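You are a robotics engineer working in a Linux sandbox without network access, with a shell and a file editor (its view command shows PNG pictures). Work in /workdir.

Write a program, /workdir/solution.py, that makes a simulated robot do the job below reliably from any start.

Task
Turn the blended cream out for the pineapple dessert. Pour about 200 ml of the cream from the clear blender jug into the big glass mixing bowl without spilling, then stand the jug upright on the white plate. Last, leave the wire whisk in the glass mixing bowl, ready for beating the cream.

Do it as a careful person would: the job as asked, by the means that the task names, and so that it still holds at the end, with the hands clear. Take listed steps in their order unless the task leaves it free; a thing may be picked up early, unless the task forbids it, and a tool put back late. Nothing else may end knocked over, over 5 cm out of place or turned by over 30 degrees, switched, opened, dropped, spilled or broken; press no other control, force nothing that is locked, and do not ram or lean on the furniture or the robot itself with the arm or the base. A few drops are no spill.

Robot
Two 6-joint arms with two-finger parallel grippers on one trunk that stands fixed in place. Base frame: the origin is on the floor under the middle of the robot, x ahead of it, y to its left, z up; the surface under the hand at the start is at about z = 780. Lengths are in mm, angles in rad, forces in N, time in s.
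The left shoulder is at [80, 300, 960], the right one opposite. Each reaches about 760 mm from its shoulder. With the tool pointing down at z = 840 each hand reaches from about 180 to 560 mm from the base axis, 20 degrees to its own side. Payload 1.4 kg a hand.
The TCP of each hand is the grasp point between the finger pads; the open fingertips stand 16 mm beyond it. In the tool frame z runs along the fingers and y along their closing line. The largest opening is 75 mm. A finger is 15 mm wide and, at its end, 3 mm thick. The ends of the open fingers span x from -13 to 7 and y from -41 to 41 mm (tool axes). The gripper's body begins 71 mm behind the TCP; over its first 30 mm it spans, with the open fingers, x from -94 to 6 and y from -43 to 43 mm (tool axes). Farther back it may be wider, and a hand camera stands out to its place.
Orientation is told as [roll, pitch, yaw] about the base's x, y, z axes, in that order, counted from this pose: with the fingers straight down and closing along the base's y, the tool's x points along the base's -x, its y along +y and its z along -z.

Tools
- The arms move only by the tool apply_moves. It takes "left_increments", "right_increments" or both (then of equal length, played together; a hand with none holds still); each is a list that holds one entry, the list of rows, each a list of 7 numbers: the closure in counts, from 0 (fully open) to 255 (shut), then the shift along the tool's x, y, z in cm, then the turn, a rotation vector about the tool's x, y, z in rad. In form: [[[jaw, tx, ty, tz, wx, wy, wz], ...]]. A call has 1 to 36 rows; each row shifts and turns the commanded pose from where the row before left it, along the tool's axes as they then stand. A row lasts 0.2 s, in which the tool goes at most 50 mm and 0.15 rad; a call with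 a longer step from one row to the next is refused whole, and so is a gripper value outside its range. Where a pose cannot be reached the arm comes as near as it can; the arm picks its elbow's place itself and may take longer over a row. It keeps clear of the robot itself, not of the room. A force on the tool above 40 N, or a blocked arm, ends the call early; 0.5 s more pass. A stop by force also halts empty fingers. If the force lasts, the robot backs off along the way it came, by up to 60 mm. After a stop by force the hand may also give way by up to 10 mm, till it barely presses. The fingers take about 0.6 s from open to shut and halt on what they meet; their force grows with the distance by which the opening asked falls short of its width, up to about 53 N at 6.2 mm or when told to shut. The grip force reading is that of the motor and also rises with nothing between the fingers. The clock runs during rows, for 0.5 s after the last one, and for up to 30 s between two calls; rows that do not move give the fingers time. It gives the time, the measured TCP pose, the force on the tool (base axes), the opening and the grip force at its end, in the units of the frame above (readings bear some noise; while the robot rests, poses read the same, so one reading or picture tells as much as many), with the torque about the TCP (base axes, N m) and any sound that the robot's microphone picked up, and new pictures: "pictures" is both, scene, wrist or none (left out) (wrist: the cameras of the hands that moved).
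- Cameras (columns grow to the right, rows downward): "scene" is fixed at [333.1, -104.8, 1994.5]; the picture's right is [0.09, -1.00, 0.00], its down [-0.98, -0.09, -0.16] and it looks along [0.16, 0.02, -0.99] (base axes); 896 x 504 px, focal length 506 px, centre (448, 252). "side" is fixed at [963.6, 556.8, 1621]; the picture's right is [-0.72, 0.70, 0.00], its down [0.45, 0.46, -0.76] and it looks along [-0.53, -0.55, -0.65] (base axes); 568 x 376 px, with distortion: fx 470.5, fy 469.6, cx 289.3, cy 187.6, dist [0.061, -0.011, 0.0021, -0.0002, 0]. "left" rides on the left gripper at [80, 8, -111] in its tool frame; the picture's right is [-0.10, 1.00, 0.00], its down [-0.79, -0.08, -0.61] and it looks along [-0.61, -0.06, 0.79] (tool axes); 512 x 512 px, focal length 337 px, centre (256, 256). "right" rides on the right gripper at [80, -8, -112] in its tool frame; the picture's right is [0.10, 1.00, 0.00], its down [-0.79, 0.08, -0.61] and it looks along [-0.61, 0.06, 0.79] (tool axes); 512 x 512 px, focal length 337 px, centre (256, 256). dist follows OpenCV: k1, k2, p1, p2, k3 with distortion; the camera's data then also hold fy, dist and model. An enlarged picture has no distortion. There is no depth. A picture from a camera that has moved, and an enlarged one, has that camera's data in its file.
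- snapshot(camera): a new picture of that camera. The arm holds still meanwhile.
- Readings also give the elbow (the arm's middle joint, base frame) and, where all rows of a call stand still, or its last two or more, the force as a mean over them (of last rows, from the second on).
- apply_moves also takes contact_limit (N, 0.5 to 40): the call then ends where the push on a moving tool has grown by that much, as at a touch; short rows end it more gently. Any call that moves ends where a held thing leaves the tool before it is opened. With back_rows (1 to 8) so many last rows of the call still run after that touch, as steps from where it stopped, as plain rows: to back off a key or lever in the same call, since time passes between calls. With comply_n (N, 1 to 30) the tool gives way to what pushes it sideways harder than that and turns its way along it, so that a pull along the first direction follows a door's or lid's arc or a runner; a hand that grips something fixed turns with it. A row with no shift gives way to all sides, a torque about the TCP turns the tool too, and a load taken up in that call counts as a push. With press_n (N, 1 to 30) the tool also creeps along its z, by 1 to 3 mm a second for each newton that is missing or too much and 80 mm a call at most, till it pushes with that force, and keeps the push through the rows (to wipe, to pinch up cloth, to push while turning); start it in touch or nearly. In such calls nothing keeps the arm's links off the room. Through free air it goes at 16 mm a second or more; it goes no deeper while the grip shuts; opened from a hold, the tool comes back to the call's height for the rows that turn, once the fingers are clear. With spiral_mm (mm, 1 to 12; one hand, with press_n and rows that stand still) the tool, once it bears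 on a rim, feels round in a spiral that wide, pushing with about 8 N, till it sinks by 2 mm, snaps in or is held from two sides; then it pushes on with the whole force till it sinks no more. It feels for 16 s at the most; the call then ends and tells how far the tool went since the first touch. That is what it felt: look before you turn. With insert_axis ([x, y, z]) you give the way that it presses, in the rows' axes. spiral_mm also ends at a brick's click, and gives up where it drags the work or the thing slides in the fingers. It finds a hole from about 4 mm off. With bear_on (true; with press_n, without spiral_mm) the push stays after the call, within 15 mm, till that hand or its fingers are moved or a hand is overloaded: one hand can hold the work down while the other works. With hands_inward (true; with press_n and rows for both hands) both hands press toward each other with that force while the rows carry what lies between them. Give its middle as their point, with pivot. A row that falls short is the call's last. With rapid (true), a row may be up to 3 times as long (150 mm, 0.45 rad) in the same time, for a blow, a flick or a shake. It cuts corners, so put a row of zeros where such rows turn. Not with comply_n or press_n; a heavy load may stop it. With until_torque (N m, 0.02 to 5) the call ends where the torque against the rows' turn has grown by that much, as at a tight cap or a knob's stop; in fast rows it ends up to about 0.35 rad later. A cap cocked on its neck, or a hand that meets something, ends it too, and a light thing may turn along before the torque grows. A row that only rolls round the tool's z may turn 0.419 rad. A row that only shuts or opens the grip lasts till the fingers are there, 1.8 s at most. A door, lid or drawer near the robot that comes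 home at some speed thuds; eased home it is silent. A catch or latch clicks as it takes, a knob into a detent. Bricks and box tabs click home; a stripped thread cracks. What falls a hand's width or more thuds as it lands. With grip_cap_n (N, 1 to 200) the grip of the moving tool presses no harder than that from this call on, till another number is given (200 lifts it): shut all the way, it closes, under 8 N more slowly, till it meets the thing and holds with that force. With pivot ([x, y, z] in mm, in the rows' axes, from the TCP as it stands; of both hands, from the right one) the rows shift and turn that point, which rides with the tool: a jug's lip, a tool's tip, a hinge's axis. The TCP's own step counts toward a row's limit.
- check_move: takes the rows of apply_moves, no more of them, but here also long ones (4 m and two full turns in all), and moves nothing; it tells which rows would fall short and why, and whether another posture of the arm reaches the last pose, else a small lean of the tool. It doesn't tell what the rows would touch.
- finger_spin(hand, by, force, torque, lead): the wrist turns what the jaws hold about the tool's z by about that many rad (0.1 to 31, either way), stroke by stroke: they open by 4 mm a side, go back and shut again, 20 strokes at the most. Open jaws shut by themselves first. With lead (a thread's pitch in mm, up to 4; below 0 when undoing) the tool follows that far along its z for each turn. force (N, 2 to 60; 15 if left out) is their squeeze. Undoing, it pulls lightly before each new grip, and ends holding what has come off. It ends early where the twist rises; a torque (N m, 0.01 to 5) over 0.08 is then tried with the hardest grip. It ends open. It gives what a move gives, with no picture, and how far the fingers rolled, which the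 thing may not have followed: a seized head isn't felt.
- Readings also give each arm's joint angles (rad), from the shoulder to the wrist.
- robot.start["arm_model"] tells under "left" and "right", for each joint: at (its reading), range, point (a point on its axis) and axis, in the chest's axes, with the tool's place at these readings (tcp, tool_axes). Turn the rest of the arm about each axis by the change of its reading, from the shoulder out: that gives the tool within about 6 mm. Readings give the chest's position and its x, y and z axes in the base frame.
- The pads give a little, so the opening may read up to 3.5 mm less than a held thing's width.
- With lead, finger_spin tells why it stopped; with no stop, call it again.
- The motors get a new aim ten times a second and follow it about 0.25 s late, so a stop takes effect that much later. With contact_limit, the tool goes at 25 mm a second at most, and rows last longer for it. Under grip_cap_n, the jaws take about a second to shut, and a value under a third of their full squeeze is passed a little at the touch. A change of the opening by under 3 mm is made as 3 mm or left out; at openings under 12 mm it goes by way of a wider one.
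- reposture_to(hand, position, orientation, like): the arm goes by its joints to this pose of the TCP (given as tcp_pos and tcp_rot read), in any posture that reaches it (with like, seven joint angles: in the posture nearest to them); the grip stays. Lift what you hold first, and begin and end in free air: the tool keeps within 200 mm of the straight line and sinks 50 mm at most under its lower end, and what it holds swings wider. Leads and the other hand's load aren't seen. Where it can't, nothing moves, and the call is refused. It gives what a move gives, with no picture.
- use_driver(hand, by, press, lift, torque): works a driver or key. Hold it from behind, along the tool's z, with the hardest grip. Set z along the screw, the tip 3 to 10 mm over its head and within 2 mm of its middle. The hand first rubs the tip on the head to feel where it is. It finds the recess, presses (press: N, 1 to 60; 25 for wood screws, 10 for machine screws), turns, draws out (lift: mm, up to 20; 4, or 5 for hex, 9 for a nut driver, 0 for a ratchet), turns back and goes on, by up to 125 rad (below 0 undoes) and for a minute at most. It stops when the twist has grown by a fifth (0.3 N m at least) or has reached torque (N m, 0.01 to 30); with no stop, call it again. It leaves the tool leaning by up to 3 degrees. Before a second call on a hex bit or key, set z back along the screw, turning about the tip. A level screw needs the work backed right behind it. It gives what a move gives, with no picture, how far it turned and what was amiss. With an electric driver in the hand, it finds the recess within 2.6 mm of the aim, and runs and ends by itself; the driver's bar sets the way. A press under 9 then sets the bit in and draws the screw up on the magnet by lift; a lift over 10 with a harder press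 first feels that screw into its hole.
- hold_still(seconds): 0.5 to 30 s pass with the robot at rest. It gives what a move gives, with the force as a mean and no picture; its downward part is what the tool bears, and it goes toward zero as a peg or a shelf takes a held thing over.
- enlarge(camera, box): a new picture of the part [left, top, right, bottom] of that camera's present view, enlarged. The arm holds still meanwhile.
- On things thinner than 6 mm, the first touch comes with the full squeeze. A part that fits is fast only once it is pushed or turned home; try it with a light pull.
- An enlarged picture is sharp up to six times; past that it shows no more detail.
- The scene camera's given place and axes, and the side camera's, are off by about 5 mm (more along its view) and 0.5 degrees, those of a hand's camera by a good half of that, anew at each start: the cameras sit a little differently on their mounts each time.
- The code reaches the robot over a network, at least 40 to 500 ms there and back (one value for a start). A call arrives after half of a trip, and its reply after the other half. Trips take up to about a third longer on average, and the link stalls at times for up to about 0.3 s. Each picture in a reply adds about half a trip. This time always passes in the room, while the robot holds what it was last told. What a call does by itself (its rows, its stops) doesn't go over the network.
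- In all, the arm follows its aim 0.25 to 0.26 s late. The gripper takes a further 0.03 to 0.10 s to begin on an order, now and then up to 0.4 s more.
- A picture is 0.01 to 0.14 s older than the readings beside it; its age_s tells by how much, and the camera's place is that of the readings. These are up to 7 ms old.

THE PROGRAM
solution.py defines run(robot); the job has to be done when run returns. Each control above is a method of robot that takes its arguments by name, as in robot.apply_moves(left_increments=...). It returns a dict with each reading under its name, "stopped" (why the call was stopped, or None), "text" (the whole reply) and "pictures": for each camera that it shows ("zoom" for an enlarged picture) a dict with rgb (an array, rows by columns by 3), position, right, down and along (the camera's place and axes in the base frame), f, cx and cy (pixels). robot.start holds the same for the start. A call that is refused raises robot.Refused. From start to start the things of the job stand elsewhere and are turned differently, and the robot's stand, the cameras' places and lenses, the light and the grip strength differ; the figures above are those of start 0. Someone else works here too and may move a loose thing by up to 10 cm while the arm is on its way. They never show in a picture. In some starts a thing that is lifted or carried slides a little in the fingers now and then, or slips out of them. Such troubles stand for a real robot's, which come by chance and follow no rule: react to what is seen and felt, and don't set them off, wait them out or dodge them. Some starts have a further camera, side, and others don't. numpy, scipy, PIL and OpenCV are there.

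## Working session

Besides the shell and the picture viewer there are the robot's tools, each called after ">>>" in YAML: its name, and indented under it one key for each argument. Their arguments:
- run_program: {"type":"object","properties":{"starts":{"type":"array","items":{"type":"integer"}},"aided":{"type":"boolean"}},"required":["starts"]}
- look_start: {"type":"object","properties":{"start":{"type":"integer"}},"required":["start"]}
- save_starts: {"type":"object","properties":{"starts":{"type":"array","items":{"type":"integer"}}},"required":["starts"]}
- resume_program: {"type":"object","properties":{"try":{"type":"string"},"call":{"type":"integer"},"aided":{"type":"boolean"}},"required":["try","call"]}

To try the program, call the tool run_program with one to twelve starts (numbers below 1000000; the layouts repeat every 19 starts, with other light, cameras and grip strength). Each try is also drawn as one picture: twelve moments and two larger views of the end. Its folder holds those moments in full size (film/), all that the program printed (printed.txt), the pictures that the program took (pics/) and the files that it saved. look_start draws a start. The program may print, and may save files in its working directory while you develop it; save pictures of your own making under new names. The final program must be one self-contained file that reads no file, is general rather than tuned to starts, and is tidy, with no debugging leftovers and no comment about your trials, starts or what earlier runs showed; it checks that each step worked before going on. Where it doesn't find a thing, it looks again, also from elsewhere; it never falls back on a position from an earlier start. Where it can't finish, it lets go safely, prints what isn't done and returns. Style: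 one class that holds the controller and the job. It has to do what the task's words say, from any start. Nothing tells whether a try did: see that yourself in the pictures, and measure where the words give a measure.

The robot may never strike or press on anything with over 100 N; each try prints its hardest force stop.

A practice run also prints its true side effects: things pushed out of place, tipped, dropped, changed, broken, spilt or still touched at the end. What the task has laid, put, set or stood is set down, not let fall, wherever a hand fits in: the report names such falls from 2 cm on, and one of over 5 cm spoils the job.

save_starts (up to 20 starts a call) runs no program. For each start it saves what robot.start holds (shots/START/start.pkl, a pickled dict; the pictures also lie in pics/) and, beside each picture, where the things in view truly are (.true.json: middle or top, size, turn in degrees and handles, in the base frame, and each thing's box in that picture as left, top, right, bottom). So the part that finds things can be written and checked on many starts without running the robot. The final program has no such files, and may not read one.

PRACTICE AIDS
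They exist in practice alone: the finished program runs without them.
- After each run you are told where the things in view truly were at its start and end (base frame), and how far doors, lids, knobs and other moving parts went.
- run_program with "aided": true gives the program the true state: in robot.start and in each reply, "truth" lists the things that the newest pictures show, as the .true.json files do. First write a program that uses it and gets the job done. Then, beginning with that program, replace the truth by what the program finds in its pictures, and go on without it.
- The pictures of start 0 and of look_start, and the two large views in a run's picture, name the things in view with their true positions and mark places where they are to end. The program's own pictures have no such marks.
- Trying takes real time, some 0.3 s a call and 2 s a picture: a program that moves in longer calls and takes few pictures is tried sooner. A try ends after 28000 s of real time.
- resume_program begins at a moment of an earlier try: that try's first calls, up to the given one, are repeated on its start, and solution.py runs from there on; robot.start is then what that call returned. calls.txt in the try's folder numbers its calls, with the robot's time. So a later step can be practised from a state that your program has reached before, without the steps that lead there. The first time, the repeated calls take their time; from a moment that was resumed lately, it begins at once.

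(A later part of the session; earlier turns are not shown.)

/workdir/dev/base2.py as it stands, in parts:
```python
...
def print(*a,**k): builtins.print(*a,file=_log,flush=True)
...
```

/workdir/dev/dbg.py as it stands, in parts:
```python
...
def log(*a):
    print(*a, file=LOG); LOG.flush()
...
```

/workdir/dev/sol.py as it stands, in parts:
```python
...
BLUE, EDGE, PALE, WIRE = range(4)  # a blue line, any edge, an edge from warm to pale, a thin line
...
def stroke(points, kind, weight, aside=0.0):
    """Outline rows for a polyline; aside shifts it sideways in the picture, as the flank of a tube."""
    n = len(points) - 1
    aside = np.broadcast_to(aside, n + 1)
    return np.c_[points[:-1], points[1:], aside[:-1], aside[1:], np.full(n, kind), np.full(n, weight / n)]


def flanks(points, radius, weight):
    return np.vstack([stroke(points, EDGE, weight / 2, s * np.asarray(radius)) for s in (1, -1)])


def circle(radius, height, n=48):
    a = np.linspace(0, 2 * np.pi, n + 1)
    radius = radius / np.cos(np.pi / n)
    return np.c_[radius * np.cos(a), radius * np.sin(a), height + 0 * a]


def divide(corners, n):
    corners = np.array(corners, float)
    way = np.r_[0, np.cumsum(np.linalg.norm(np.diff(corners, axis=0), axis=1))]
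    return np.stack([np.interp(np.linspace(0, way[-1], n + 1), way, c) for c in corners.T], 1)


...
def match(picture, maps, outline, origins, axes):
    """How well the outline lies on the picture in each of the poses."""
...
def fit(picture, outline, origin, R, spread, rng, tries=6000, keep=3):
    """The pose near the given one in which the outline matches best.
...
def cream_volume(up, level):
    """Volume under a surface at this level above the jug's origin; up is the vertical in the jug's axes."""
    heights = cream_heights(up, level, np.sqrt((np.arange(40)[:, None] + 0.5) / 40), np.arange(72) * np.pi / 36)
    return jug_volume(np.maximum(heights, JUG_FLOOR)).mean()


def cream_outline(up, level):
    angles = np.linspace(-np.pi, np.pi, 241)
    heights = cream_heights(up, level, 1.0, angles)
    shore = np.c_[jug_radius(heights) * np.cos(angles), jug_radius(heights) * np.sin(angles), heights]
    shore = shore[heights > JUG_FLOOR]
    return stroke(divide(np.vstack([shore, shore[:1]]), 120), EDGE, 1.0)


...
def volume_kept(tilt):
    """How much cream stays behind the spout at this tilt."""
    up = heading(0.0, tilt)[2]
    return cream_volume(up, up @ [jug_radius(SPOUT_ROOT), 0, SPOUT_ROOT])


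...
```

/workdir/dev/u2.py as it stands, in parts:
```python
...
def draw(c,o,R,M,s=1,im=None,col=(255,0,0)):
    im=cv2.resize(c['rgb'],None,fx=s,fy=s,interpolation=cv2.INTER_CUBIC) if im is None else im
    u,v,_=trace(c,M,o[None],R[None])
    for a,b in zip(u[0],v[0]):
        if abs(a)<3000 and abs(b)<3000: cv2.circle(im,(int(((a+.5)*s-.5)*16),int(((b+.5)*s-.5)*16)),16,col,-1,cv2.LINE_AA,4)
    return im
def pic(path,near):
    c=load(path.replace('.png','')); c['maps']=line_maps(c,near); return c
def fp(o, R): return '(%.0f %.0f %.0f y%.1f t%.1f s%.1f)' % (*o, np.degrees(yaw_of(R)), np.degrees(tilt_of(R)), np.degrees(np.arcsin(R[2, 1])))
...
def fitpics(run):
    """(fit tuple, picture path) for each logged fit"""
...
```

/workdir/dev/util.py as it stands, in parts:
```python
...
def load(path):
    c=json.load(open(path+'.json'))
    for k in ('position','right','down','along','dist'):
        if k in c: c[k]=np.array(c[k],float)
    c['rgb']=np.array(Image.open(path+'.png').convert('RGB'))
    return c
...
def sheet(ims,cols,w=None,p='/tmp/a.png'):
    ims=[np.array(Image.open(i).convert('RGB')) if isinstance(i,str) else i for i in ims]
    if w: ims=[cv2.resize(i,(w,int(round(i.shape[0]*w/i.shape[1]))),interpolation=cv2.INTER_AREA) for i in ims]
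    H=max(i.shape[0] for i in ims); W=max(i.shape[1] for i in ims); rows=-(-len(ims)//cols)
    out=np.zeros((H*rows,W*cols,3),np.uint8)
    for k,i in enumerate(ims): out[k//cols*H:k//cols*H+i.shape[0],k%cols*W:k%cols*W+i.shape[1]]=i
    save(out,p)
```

View /tmp/a.png

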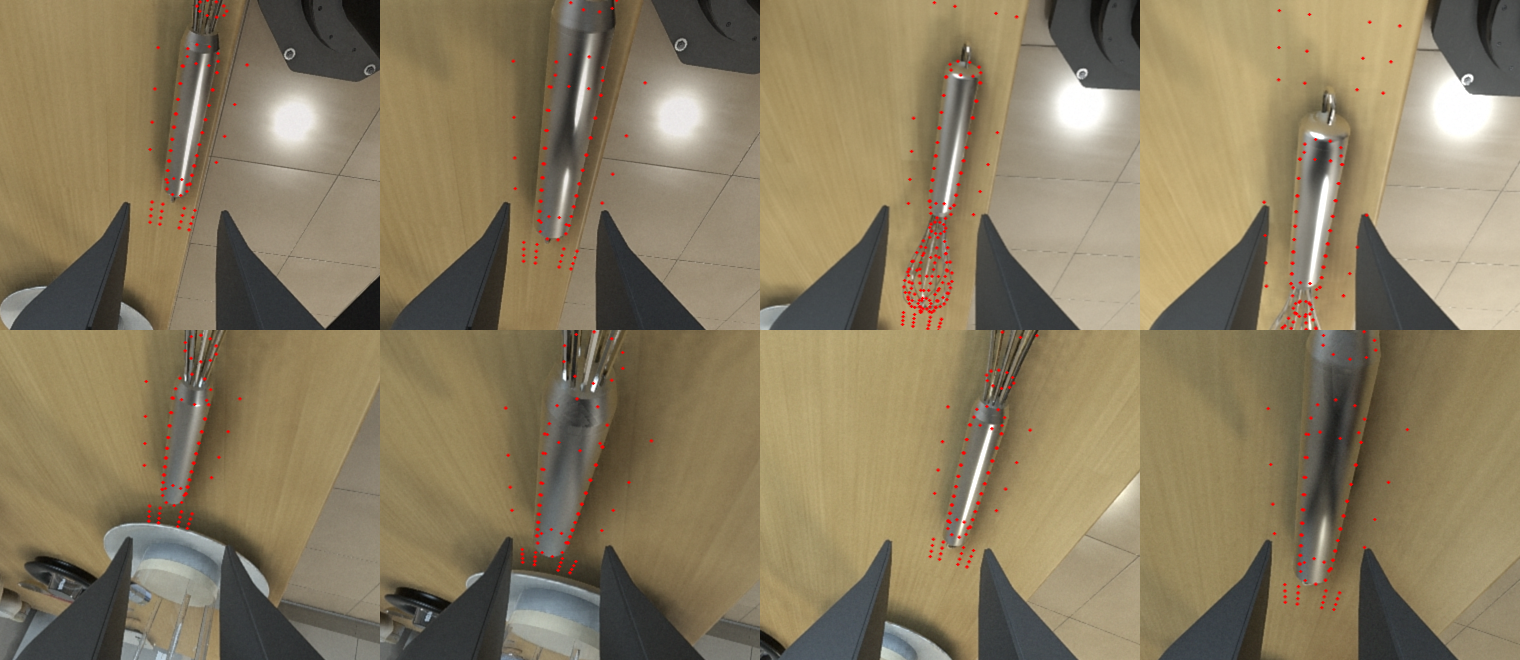

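```bash
cd /workdir/dev; for s in 0 7 9; do grep -A13 "plan_whisk ->" ../runs/029_start$s/log.txt | grep -E "plan_whisk|right at|left at" | cut -c1-130 | tail -4;  grep -A7 "] lay_whisk" ../runs/029_start$s/log.txt | cut -c1-140| sed -n '1p;4,6p'; done
cat > v.py <<'E'
exec(open('wb.py').read().split("if __name__")[0])
def ho(pr=8,e=0.15):
    grip = divide([(-130, 0, 0), (-24, 0, 0)], 16)
    butt = divide([(-136, 7, 0), (-136, -7, 0)], 4)
    neck = divide([(-16, 0, 0), (25, 0, 0)], 5)
    return np.vstack([flanks(grip, 10, 0.3), stroke(grip, PALE, 0.2, pr), stroke(grip[::-1], PALE, 0.2, pr),
       stroke(butt[::sg], PALE, e), stroke(circle(9.5, -25, 12)[3:10, [2, 1, 0]]*[1,1,-1], EDGE, 0.06),
       flanks(neck, np.linspace(4.5,12,6), 0.1),
       flanks(divide([(-175,0,0),(-145,0,0)],4),9,-.1)])
ims=[]
for run,n in (('029_start0',82),('029_start0',84),('029_start7',190),('029_start7',192),('029_start9',125),('029_start9',127),('029_start10',104),('029_start10',106),('029_start10',86),('029_start2',163)):
    f,p=[(f,p) for r,f,p in rows if r==run and f[0]==n][0]
    c=pic(p,f[2]); out=f'{run} {n} '
    for sg,z,dz in ((1,800,2),(-1,800,12),(-1,800,2)):
        M=ho()
        g=fit(c,M,np.r_[f[2][:2],z],f[3],[18,18,dz,.015,.015,.07],rng,12000); out+=' | '+fp(g.origin,g.R)+' %.2f'%g.score
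    print(out); ims.append(draw(c,g.origin,g.R,M)[:330,80:460])
sheet(ims[:8],4)
E
python v.py
```

```text
      [86] right at [362.  34. 798.] err [-1. -5. 11.] [-0.8 -0.2 -0.9] lag 17 gap 39.6 F [-3.2, -6.3, 7.2]
    [87] right at [354.  34. 798.] err [-9. -6. 11.] [-2.   0.4 -0.4] lag 19 gap 20.2 F [-5.7, -3.8, 6.1]
  [88] right at [351.  24. 861.] err [ -3.  -1. -12.] [-1.2  1.  -0. ] lag 12 gap 19.8 F [-0.5, 0.6, -4.0]
  [90] right at [ 628. -469.  987.] err [ -9.   4. -31.] [1.3 4.7 0.1] lag 16 gap 20.2 F [2.9, -0.8, 2.9]
  [91|192s] lay_whisk [600.19, -401.3, 863.67] <3x3>
    [94] fit whisk f1467 (578 -394 914 y123.5 t27.2 s-5.9) 0.183 d [16. 14. 10.] [1.7 0.1 0.4]
    [95] right at [ 661. -480.  951.] err [-3.  2.  6.] [-0.2 -0.1 -0.2] lag 2 gap 20.2 F [-10.3, 1.6, -3.0]
    [96] right at [ 665. -483.  918.] err [ 1. -2. 15.] [-0.7 -1.2 -0.2] lag 11 gap 20.2 F [4.4, -1.5, 2.8]
      [193] right at [ 430. -134.  805.] err [-3.  0. -1.] [0.2 0.4 0.1] lag 2 gap 40.0 F [-5.6, -2.8, 0.9]
      [194] right at [ 433. -131.  797.] err [-1. -3. 12.] [-0.2  0.1 -0.3] lag 15 gap 40.2 F [-4.2, -3.0, 7.0]
    [195] right at [ 427. -130.  796.] err [-7. -2. 11.] [-0.2  1.5 -0.5] lag 16 gap 19.7 F [-3.4, -3.1, 7.9]
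  [196] right at [ 421. -140.  860.] err [ -6.   0. -10.] [-0.5  1.7  0.1] lag 12 gap 19.7 F [-0.2, 1.7, -5.3]
  [198|463s] lay_whisk [623.43, -283.2, 863.67] <3x3>
    [201] fit whisk f2090 (633 -292 915 y100.6 t26.5 s-33.4) 0.246 d [-7. -8. -8.] [-4.2 -6.8  1. ]
    [202] right at [ 595. -363.  934.] err [ -2.  -4. -12.] [ 0.1  1.5 -0. ] lag 11 gap 19.7 F [4.0, -0.3, -0.7]
    [203] right at [ 600. -369.  916.] err [  3. -10.  13.] [-1.2 -2.  -1.5] lag 17 gap 19.7 F [-1.0, -1.5, 1.7]
      [128] right at [502. 149. 808.] err [0. 1. 2.] [ 0.2 -0.2 -0.1] lag 6 gap 39.7 F [-9.3, -11.3, 0.9]
      [129] right at [502. 150. 800.] err [-5. -5. 13.] [-1.   0.9  0. ] lag 69 gap 39.7 F [0.7, -0.7, 12.7]
    [130] right at [498. 152. 798.] err [-8. -4. 10.] [-1.2  1.5  0.3] lag 66 gap 19.8 F [-3.2, -2.3, 12.1]
  [131] right at [487. 136. 853.] err [ -1.  -0. -14.] [-0.7  0.7  0.1] lag 14 gap 19.8 F [5.5, 6.4, -2.0]
  [134|281s] lay_whisk [615.6, -398.16, 863.67] <3x3>
    [137] fit whisk f1706 (608 -405 916 y107.6 t21.1 s-27.9) 0.356 d [-6.  8.  3.] [-2.8 -6.3 -6. ]
    [138] right at [ 633. -474.  948.] err [-3. -2.  3.] [-0.1  0.1 -0.2] lag 4 gap 19.8 F [-10.6, -0.6, -2.1]
    [139] right at [ 639. -476.  918.] err [ 2. -4. 17.] [-0.7 -1.9 -0.6] lag 11 gap 19.8 F [3.6, -0.8, 1.8]
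029_start0 82  | (361 -58 799 y-91.7 t-4.2 s0.0) 0.48 | (360 -67 795 y-91.8 t-4.2 s0.1) 0.40 | (360 -68 801 y-91.9 t-4.1 s0.2) 0.39
029_start0 84  | (362 -56 798 y-91.2 t-5.3 s0.3) 0.44 | (361 -60 793 y-91.6 t-4.5 s0.1) 0.33 | (362 -48 798 y-91.2 t-4.5 s0.0) 0.33
029_start7 190  | (445 -40 797 y83.3 t-3.4 s0.5) 0.56 | (444 -44 800 y83.1 t-4.9 s0.5) 0.52 | (444 -45 801 y83.0 t-4.8 s0.5) 0.52
029_start7 192  | (447 -37 795 y82.9 t-3.3 s-0.1) 0.48 | (447 -40 794 y82.8 t-4.2 s0.0) 0.45 | (446 -42 797 y82.9 t-3.6 s-0.1) 0.44
029_start9 125  | (480 51 797 y-104.7 t-3.2 s0.1) 0.55 | (485 60 787 y-104.3 t-4.3 s0.0) 0.45 | (480 49 798 y-104.6 t-5.3 s0.2) 0.44
029_start9 127  | (484 67 798 y-105.1 t-4.4 s-0.2) 0.49 | (481 53 800 y-104.8 t-5.0 s-0.0) 0.39 | (481 53 800 y-104.9 t-4.7 s-0.3) 0.39
029_start10 104  | (442 -1 799 y-88.1 t-4.2 s-0.0) 0.50 | (443 -9 794 y-87.9 t-3.8 s-0.1) 0.44 | (443 -12 798 y-87.8 t-4.2 s0.3) 0.44
029_start10 106  | (440 9 795 y-88.7 t-4.3 s-0.0) 0.42 | (442 8 788 y-88.1 t-4.5 s-0.1) 0.36 | (441 -4 796 y-87.9 t-4.0 s0.2) 0.33
029_start10 86  | (379 22 798 y-92.1 t-4.5 s-0.5) 0.21 | (382 21 784 y-91.3 t-4.2 s-0.1) 0.21 | (380 24 798 y-92.0 t-4.3 s0.1) 0.22
029_start2 163  | (375 -141 800 y-133.5 t-4.2 s-0.6) 0.12 | (359 -138 794 y-133.3 t-4.1 s-0.3) 0.09 | (358 -141 799 y-133.2 t-4.4 s-0.4) 0.10
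```

View /tmp/a.png

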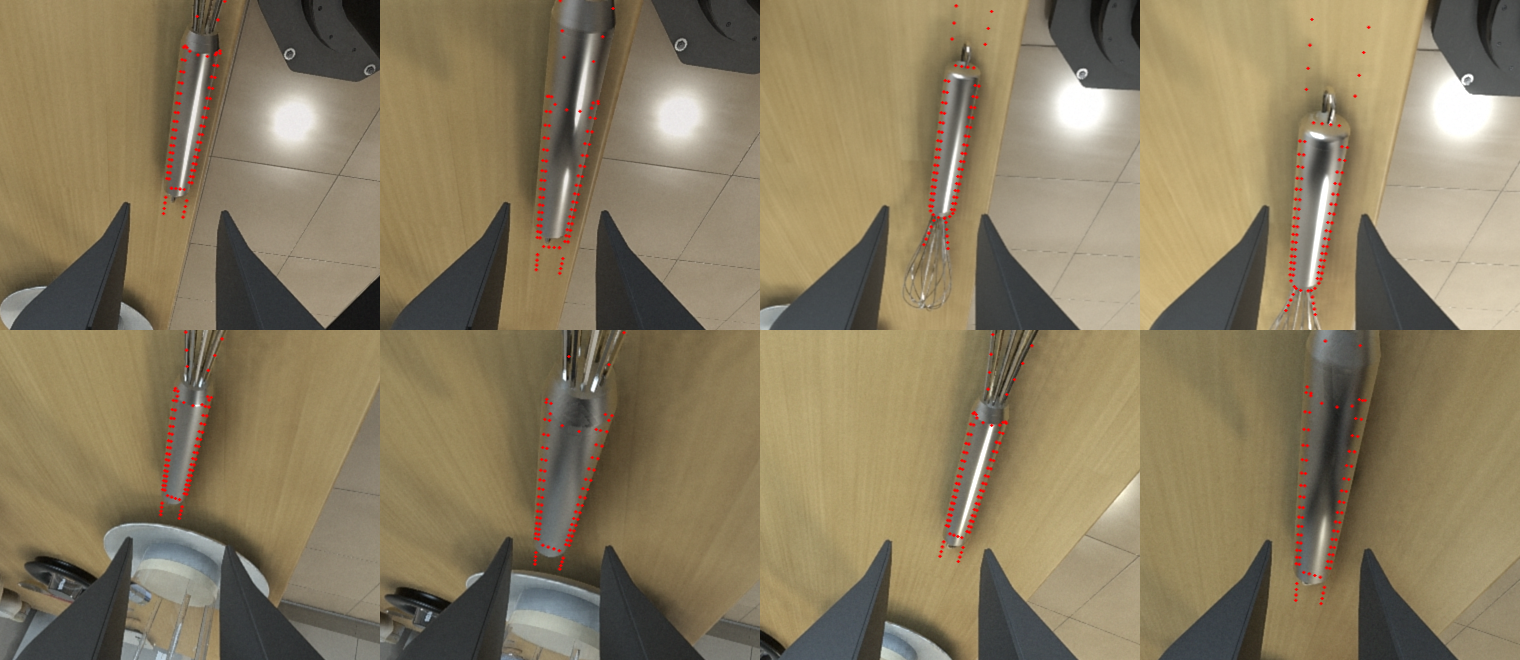

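```bash
cd /workdir/runs; grep -A14 "plan_whisk ->" 029_start9/log.txt | cut -c1-150; grep -n "" 029_start9/calls.txt | sed -n '150,168p' | cut -c1-260
```

```text
      plan_whisk -> (right, WHISK_GRIPS15, bowl_goal)
    [122|250s] reach_for right WHISK_GRIPS15
      [123] right at [462.  73. 922.] err [ 3. -2.  4.] [ 0.1 -0.3 -0.6] lag 5 gap 39.7 F [-8.5, -7.4, -2.2]
      [124] right at [465.  79. 898.] err [ 3. -1.  8.] [ 0.3 -0.4 -0.4] lag 9 gap 39.7 F [-0.6, -0.1, 1.8]
      [125] fit whisk f337 (487 67 783 y-104.3 t-3.8 s0.9) 0.332 d [-37.   6. -24.] [ 0.8  0.4 -2. ]
      [126] right at [494. 135. 827.] err [ 1. -0.  5.] [ 0.5 -0.2  0.3] lag 5 gap 39.7 F [-10.1, -11.8, -0.8]
      [127] fit whisk f337 (487 67 789 y-104.1 t-3.4 s0.1) 0.313 d [1. 0. 5.] [0.1 0.8 0.2]
      [128] right at [502. 149. 808.] err [0. 1. 2.] [ 0.2 -0.2 -0.1] lag 6 gap 39.7 F [-9.3, -11.3, 0.9]
      [129] right at [502. 150. 800.] err [-5. -5. 13.] [-1.   0.9  0. ] lag 69 gap 39.7 F [0.7, -0.7, 12.7]
      reach_for -> True
    [130] right at [498. 152. 798.] err [-8. -4. 10.] [-1.2  1.5  0.3] lag 66 gap 19.8 F [-3.2, -2.3, 12.1]
  [131] right at [487. 136. 853.] err [ -1.  -0. -14.] [-0.7  0.7  0.1] lag 14 gap 19.8 F [5.5, 6.4, -2.0]
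  [134] fit bowl f2139 (607 -345 787 y4.4 t-0.5 s0.5) 0.269 d [ 0. -0.  7.] [ 0.5 -0.5  0.7]
  [134|281s] lay_whisk [615.6, -398.16, 863.67] <3x3>
    [135] right at [ 629. -475.  957.] err [-0.  4. -8.] [0.6 1.5 0.8] lag 9 gap 19.8 F [6.7, 0.3, 0.8]
150:150 309.8 s enlarge
151:151 312.1 s apply_moves
152:152 312.3 s snapshot
153:153 313.6 s snapshot
154:154 313.9 s enlarge
155:155 315.9 s apply_moves
156:156 319.2 s apply_moves
157:157 319.3 s snapshot
158:158 320.6 s snapshot
159:159 320.9 s enlarge
160:160 325.1 s apply_moves
161:161 325.8 s enlarge
```

```bash
cd /workdir/dev; for s in 0 2 7 9 10; do echo == $s; grep -E "pour_to|measure_cream ->|FINAL|each" ../runs/029_start$s/log.txt | cut -c1-120 | tr -s ' ' | tr '\n' ';'; echo; done; cat > v.py <<'E'
exec(open('u2.py').read())
import re
ims=[]
for s in (10,9,7,2):
    run=f'029_start{s}'; L=fitpics(run); log=open(f'../runs/{run}/log.txt').read()
    for m in re.finditer(r'\[(\d+)\|\d+s\] measure_cream \(\([^()]*\) [\d.]+\)\n\s+measure_cream -> ([\d.]+)',log):
        n,V=int(m[1]),float(m[2]); f,p=[(f,p) for f,p in L if f[0]==n][-1]; c=load(p[:-4])
        levels=np.arange(-20,90,.2); vol=[cream_volume(f[6][2],l) for l in levels]; l=np.interp(V,vol,levels)
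        im=draw(c,f[5],f[6],cream_outline(f[6][2],l)[::3],s=1.4); ims.append(im[:,270:980]); print(run,n,V)
sheet(ims[:6],3,560)
E
python v.py
```

```text
== 0
 measure_cream -> 250.00; measure_cream -> 247.00; measure_cream -> 253.00; each [250.0, 247.0, 253.0]; measure_cream -> 250.00; [28|46s] reach_for right HANDLE_GRIPS0; reach_for -> True; [43|75s] pour_to -0.79 1.36; pour_to -> 1.38; measure_cream -> 53.00; [79|159s] reach_for right WHISK_GRIPS5; reach_for -> True; measure_cream -> 25.00; measure_cream -> 44.00; measure_cream -> 48.00; each [25.0, 44.0, 48.0]; measure_cream -> 47.00;FINAL keep 47.0 wedge 53.0 upright 47.0;
== 2
 measure_cream -> 238.00; measure_cream -> 246.00; measure_cream -> 250.00; each [238.0, 246.0, 250.0]; measure_cream -> 247.00; [30|42s] reach_for left HANDLE_GRIPS1; reach_for -> True; [62|104s] reach_for right HANDLE_GRIPS1; reach_for -> True; [75|137s] pour_to 0.79 1.36; pour_to -> 1.36; measure_cream -> 63.00; [96|183s] pour_to 0.79 1.39; pour_to -> 1.39; measure_cream -> 46.00; [128|253s] reach_for left HANDLE_GRIPS1; reach_for -> True; [160|313s] reach_for right WHISK_GRIPS5; reach_for -> False; [167|329s] reach_for right WHISK_GRIPS5; reach_for -> False; [174|341s] reach_for right WHISK_GRIPS5; reach_for -> False; [181|352s] reach_for right WHISK_GRIPS5; reach_for -> False; [188|364s] reach_for right WHISK_GRIPS5; reach_for -> False; measure_cream -> 44.00; measure_cream -> 44.00; measure_cream -> 45.00; each [44.0, 44.0, 45.0]; measure_cream -> 45.00;FINAL keep 44.0 wedge 46.0 upright 45.0;
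== 7
 measure_cream -> 288.00; measure_cream -> 296.00; measure_cream -> 296.00; each [288.0, 296.0, 296.0]; measure_cream -> 293.00; [30|55s] reach_for left RIM_GRIPS4; reach_for -> True; [51|102s] reach_for left RIM_GRIPS26; reach_for -> True; [72|148s] reach_for left RIM_GRIPS24; reach_for -> True; [93|193s] reach_for right HANDLE_GRIPS1; reach_for -> True; [106|230s] pour_to 0.79 1.31; pour_to -> 1.31; measure_cream -> 112.00; [125|280s] pour_to 0.79 1.33; pour_to -> 1.33; measure_cream -> 92.00; [161|366s] reach_for left HANDLE_GRIPS1; reach_for -> True; [187|429s] reach_for right WHISK_GRIPS2; reach_for -> True; measure_cream -> 75.00; measure_cream -> 85.00; measure_cream -> 86.00; each [75.0, 85.0, 86.0]; measure_cream -> 86.00;FINAL keep 90.0 wedge 92.0 upright 86.0;
== 9
 measure_cream -> 286.00; measure_cream -> 288.00; measure_cream -> 287.00; each [286.0, 288.0, 287.0]; measure_cream -> 287.00; [28|45s] reach_for right HANDLE_GRIPS1; reach_for -> True; [41|74s] pour_to 0.61 1.32; pour_to -> 1.32; measure_cream -> 103.00; [60|118s] pour_to 0.61 1.33; pour_to -> 1.33; measure_cream -> 91.00; [92|186s] reach_for left HANDLE_GRIPS1; reach_for -> True; [122|250s] reach_for right WHISK_GRIPS15; reach_for -> True; measure_cream -> 94.00; measure_cream -> 92.00; measure_cream -> 88.00; each [94.0, 92.0, 88.0]; measure_cream -> 91.00;FINAL keep 84.0 wedge 91.0 upright 91.0;
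== 10
 measure_cream -> 295.00; measure_cream -> 291.00; measure_cream -> 301.00; each [295.0, 291.0, 301.0]; measure_cream -> 296.00; [28|43s] reach_for left HANDLE_GRIPS0; reach_for -> True; [45|75s] pour_to -1.31 1.31; pour_to -> 1.32; measure_cream -> 65.00; [83|155s] reach_for right WHISK_GRIPS5; reach_for -> False; [101|184s] reach_for right WHISK_GRIPS13; reach_for -> True; measure_cream -> 102.00; measure_cream -> 118.00; measure_cream -> 101.00; each [102.0, 118.0, 101.0]; measure_cream -> 104.00;FINAL keep 93.0 wedge 65.0 upright 104.0;Traceback (most recent call last):
  File "/workdir/dev/v.py", line 10, in <module>
    sheet(ims[:6],3,560)
    ~~~~~^^^^^^^^^^^^^^^
  File "/workdir/dev/util.py", line 41, in sheet
    H=max(i.shape[0] for i in ims); W=max(i.shape[1] for i in ims); rows=-(-len(ims)//cols)
ValueError: max() iterable argument is empty
```

View /tmp/a.png

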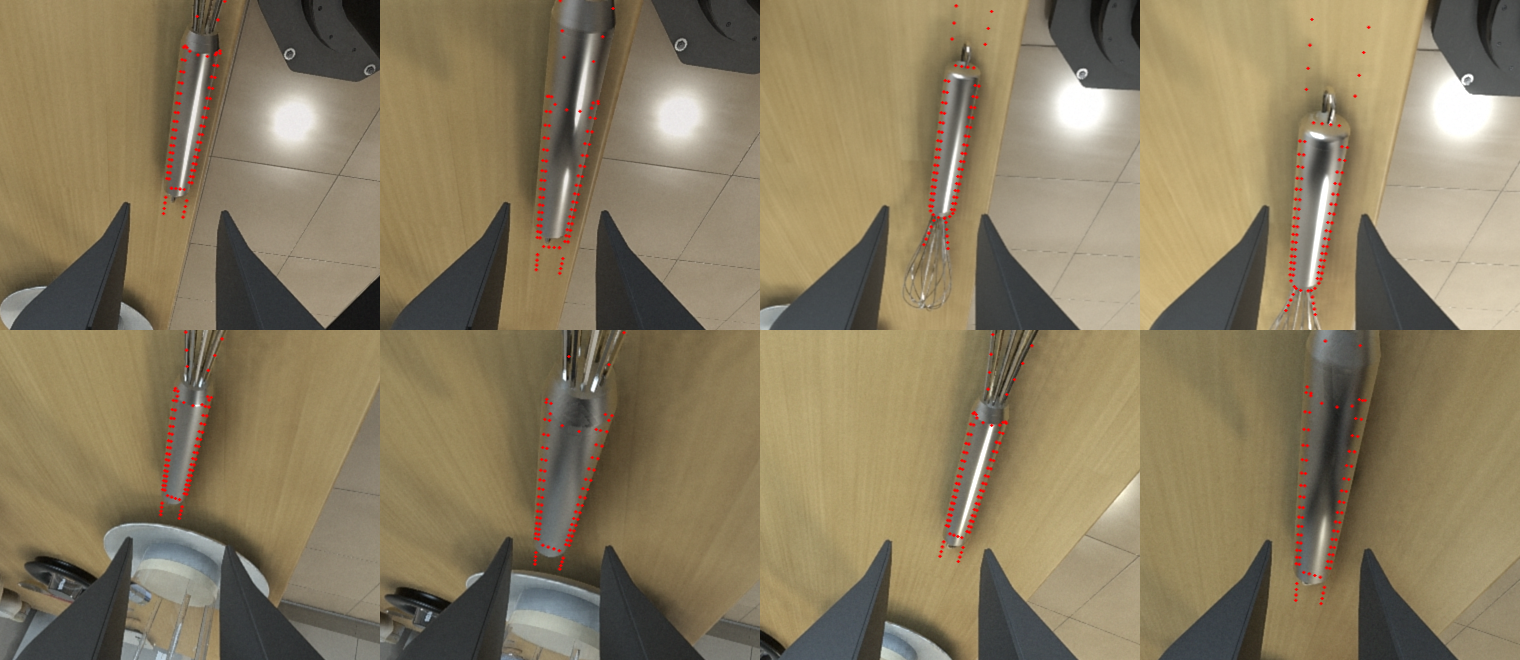

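```bash
cd /workdir/dev; cat > v.py <<'E'
exec(open('u2.py').read())
import re
ims=[]
for s in (10,9,7,2,0):
    run=f'029_start{s}'; L=fitpics(run); log=open(f'../runs/{run}/log.txt').read()
    for m in re.finditer(r'pour_to -> ([\d.]+).*?\[(\d+)\|\d+s\] measure_cream [^\n]*\n\s+measure_cream -> ([\d.]+)',log,re.S):
        n,V=int(m[2]),float(m[3]); f,p=[(f,p) for f,p in L if f[0]==n][-1]; c=pic(p,f[5])
        levels=np.arange(-20,90,.2); vol=np.array([cream_volume(f[6][2],l) for l in levels]); l=np.interp(V,vol,levels)
        ok=(vol>20)&(vol<160); S=np.convolve([match(c,c['maps'][2],cream_outline(f[6][2],l),f[5][None],f[6][None])[0] for l in levels[ok]],np.hanning(7)/3,'same')
        pk=[k for k in range(1,len(S)-1) if S[k]>S[k-1] and S[k]>S[k+1]]; pk=sorted(pk,key=lambda k:-S[k])[:3]
        im=draw(c,f[5],f[6],cream_outline(f[6][2],l)[::3],s=1.4); ims.append(im[:,270:980]); print(run,n,V,'model %.0f'%volume_kept(float(m[1])),[(round(vol[ok][k]),round(float(S[k]),2)) for k in pk])
sheet([ims[k] for k in (0,1,3,5)],4,480)
E
python v.py
```

```text
029_start10 65 65.0 model 105 [(66, 0.11), (22, 0.1), (90, 0.07)]
029_start9 59 103.0 model 105 [(103, 0.42), (22, 0.06), (33, 0.05)]
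029_start9 72 91.0 model 93 [(92, 0.43), (26, 0.09), (139, -0.01)]
029_start7 124 112.0 model 116 [(112, 0.43), (100, 0.4), (71, 0.02)]
029_start7 137 92.0 model 93 [(92, 0.41), (82, 0.4), (28, 0.01)]
029_start2 95 63.0 model 63 [(62, 0.31), (100, 0.04), (149, 0.0)]
029_start2 108 46.0 model 37 [(46, 0.32), (94, 0.06), (135, 0.01)]
029_start0 61 53.0 model 45 [(54, 0.2), (49, 0.2), (45, 0.18)]
```

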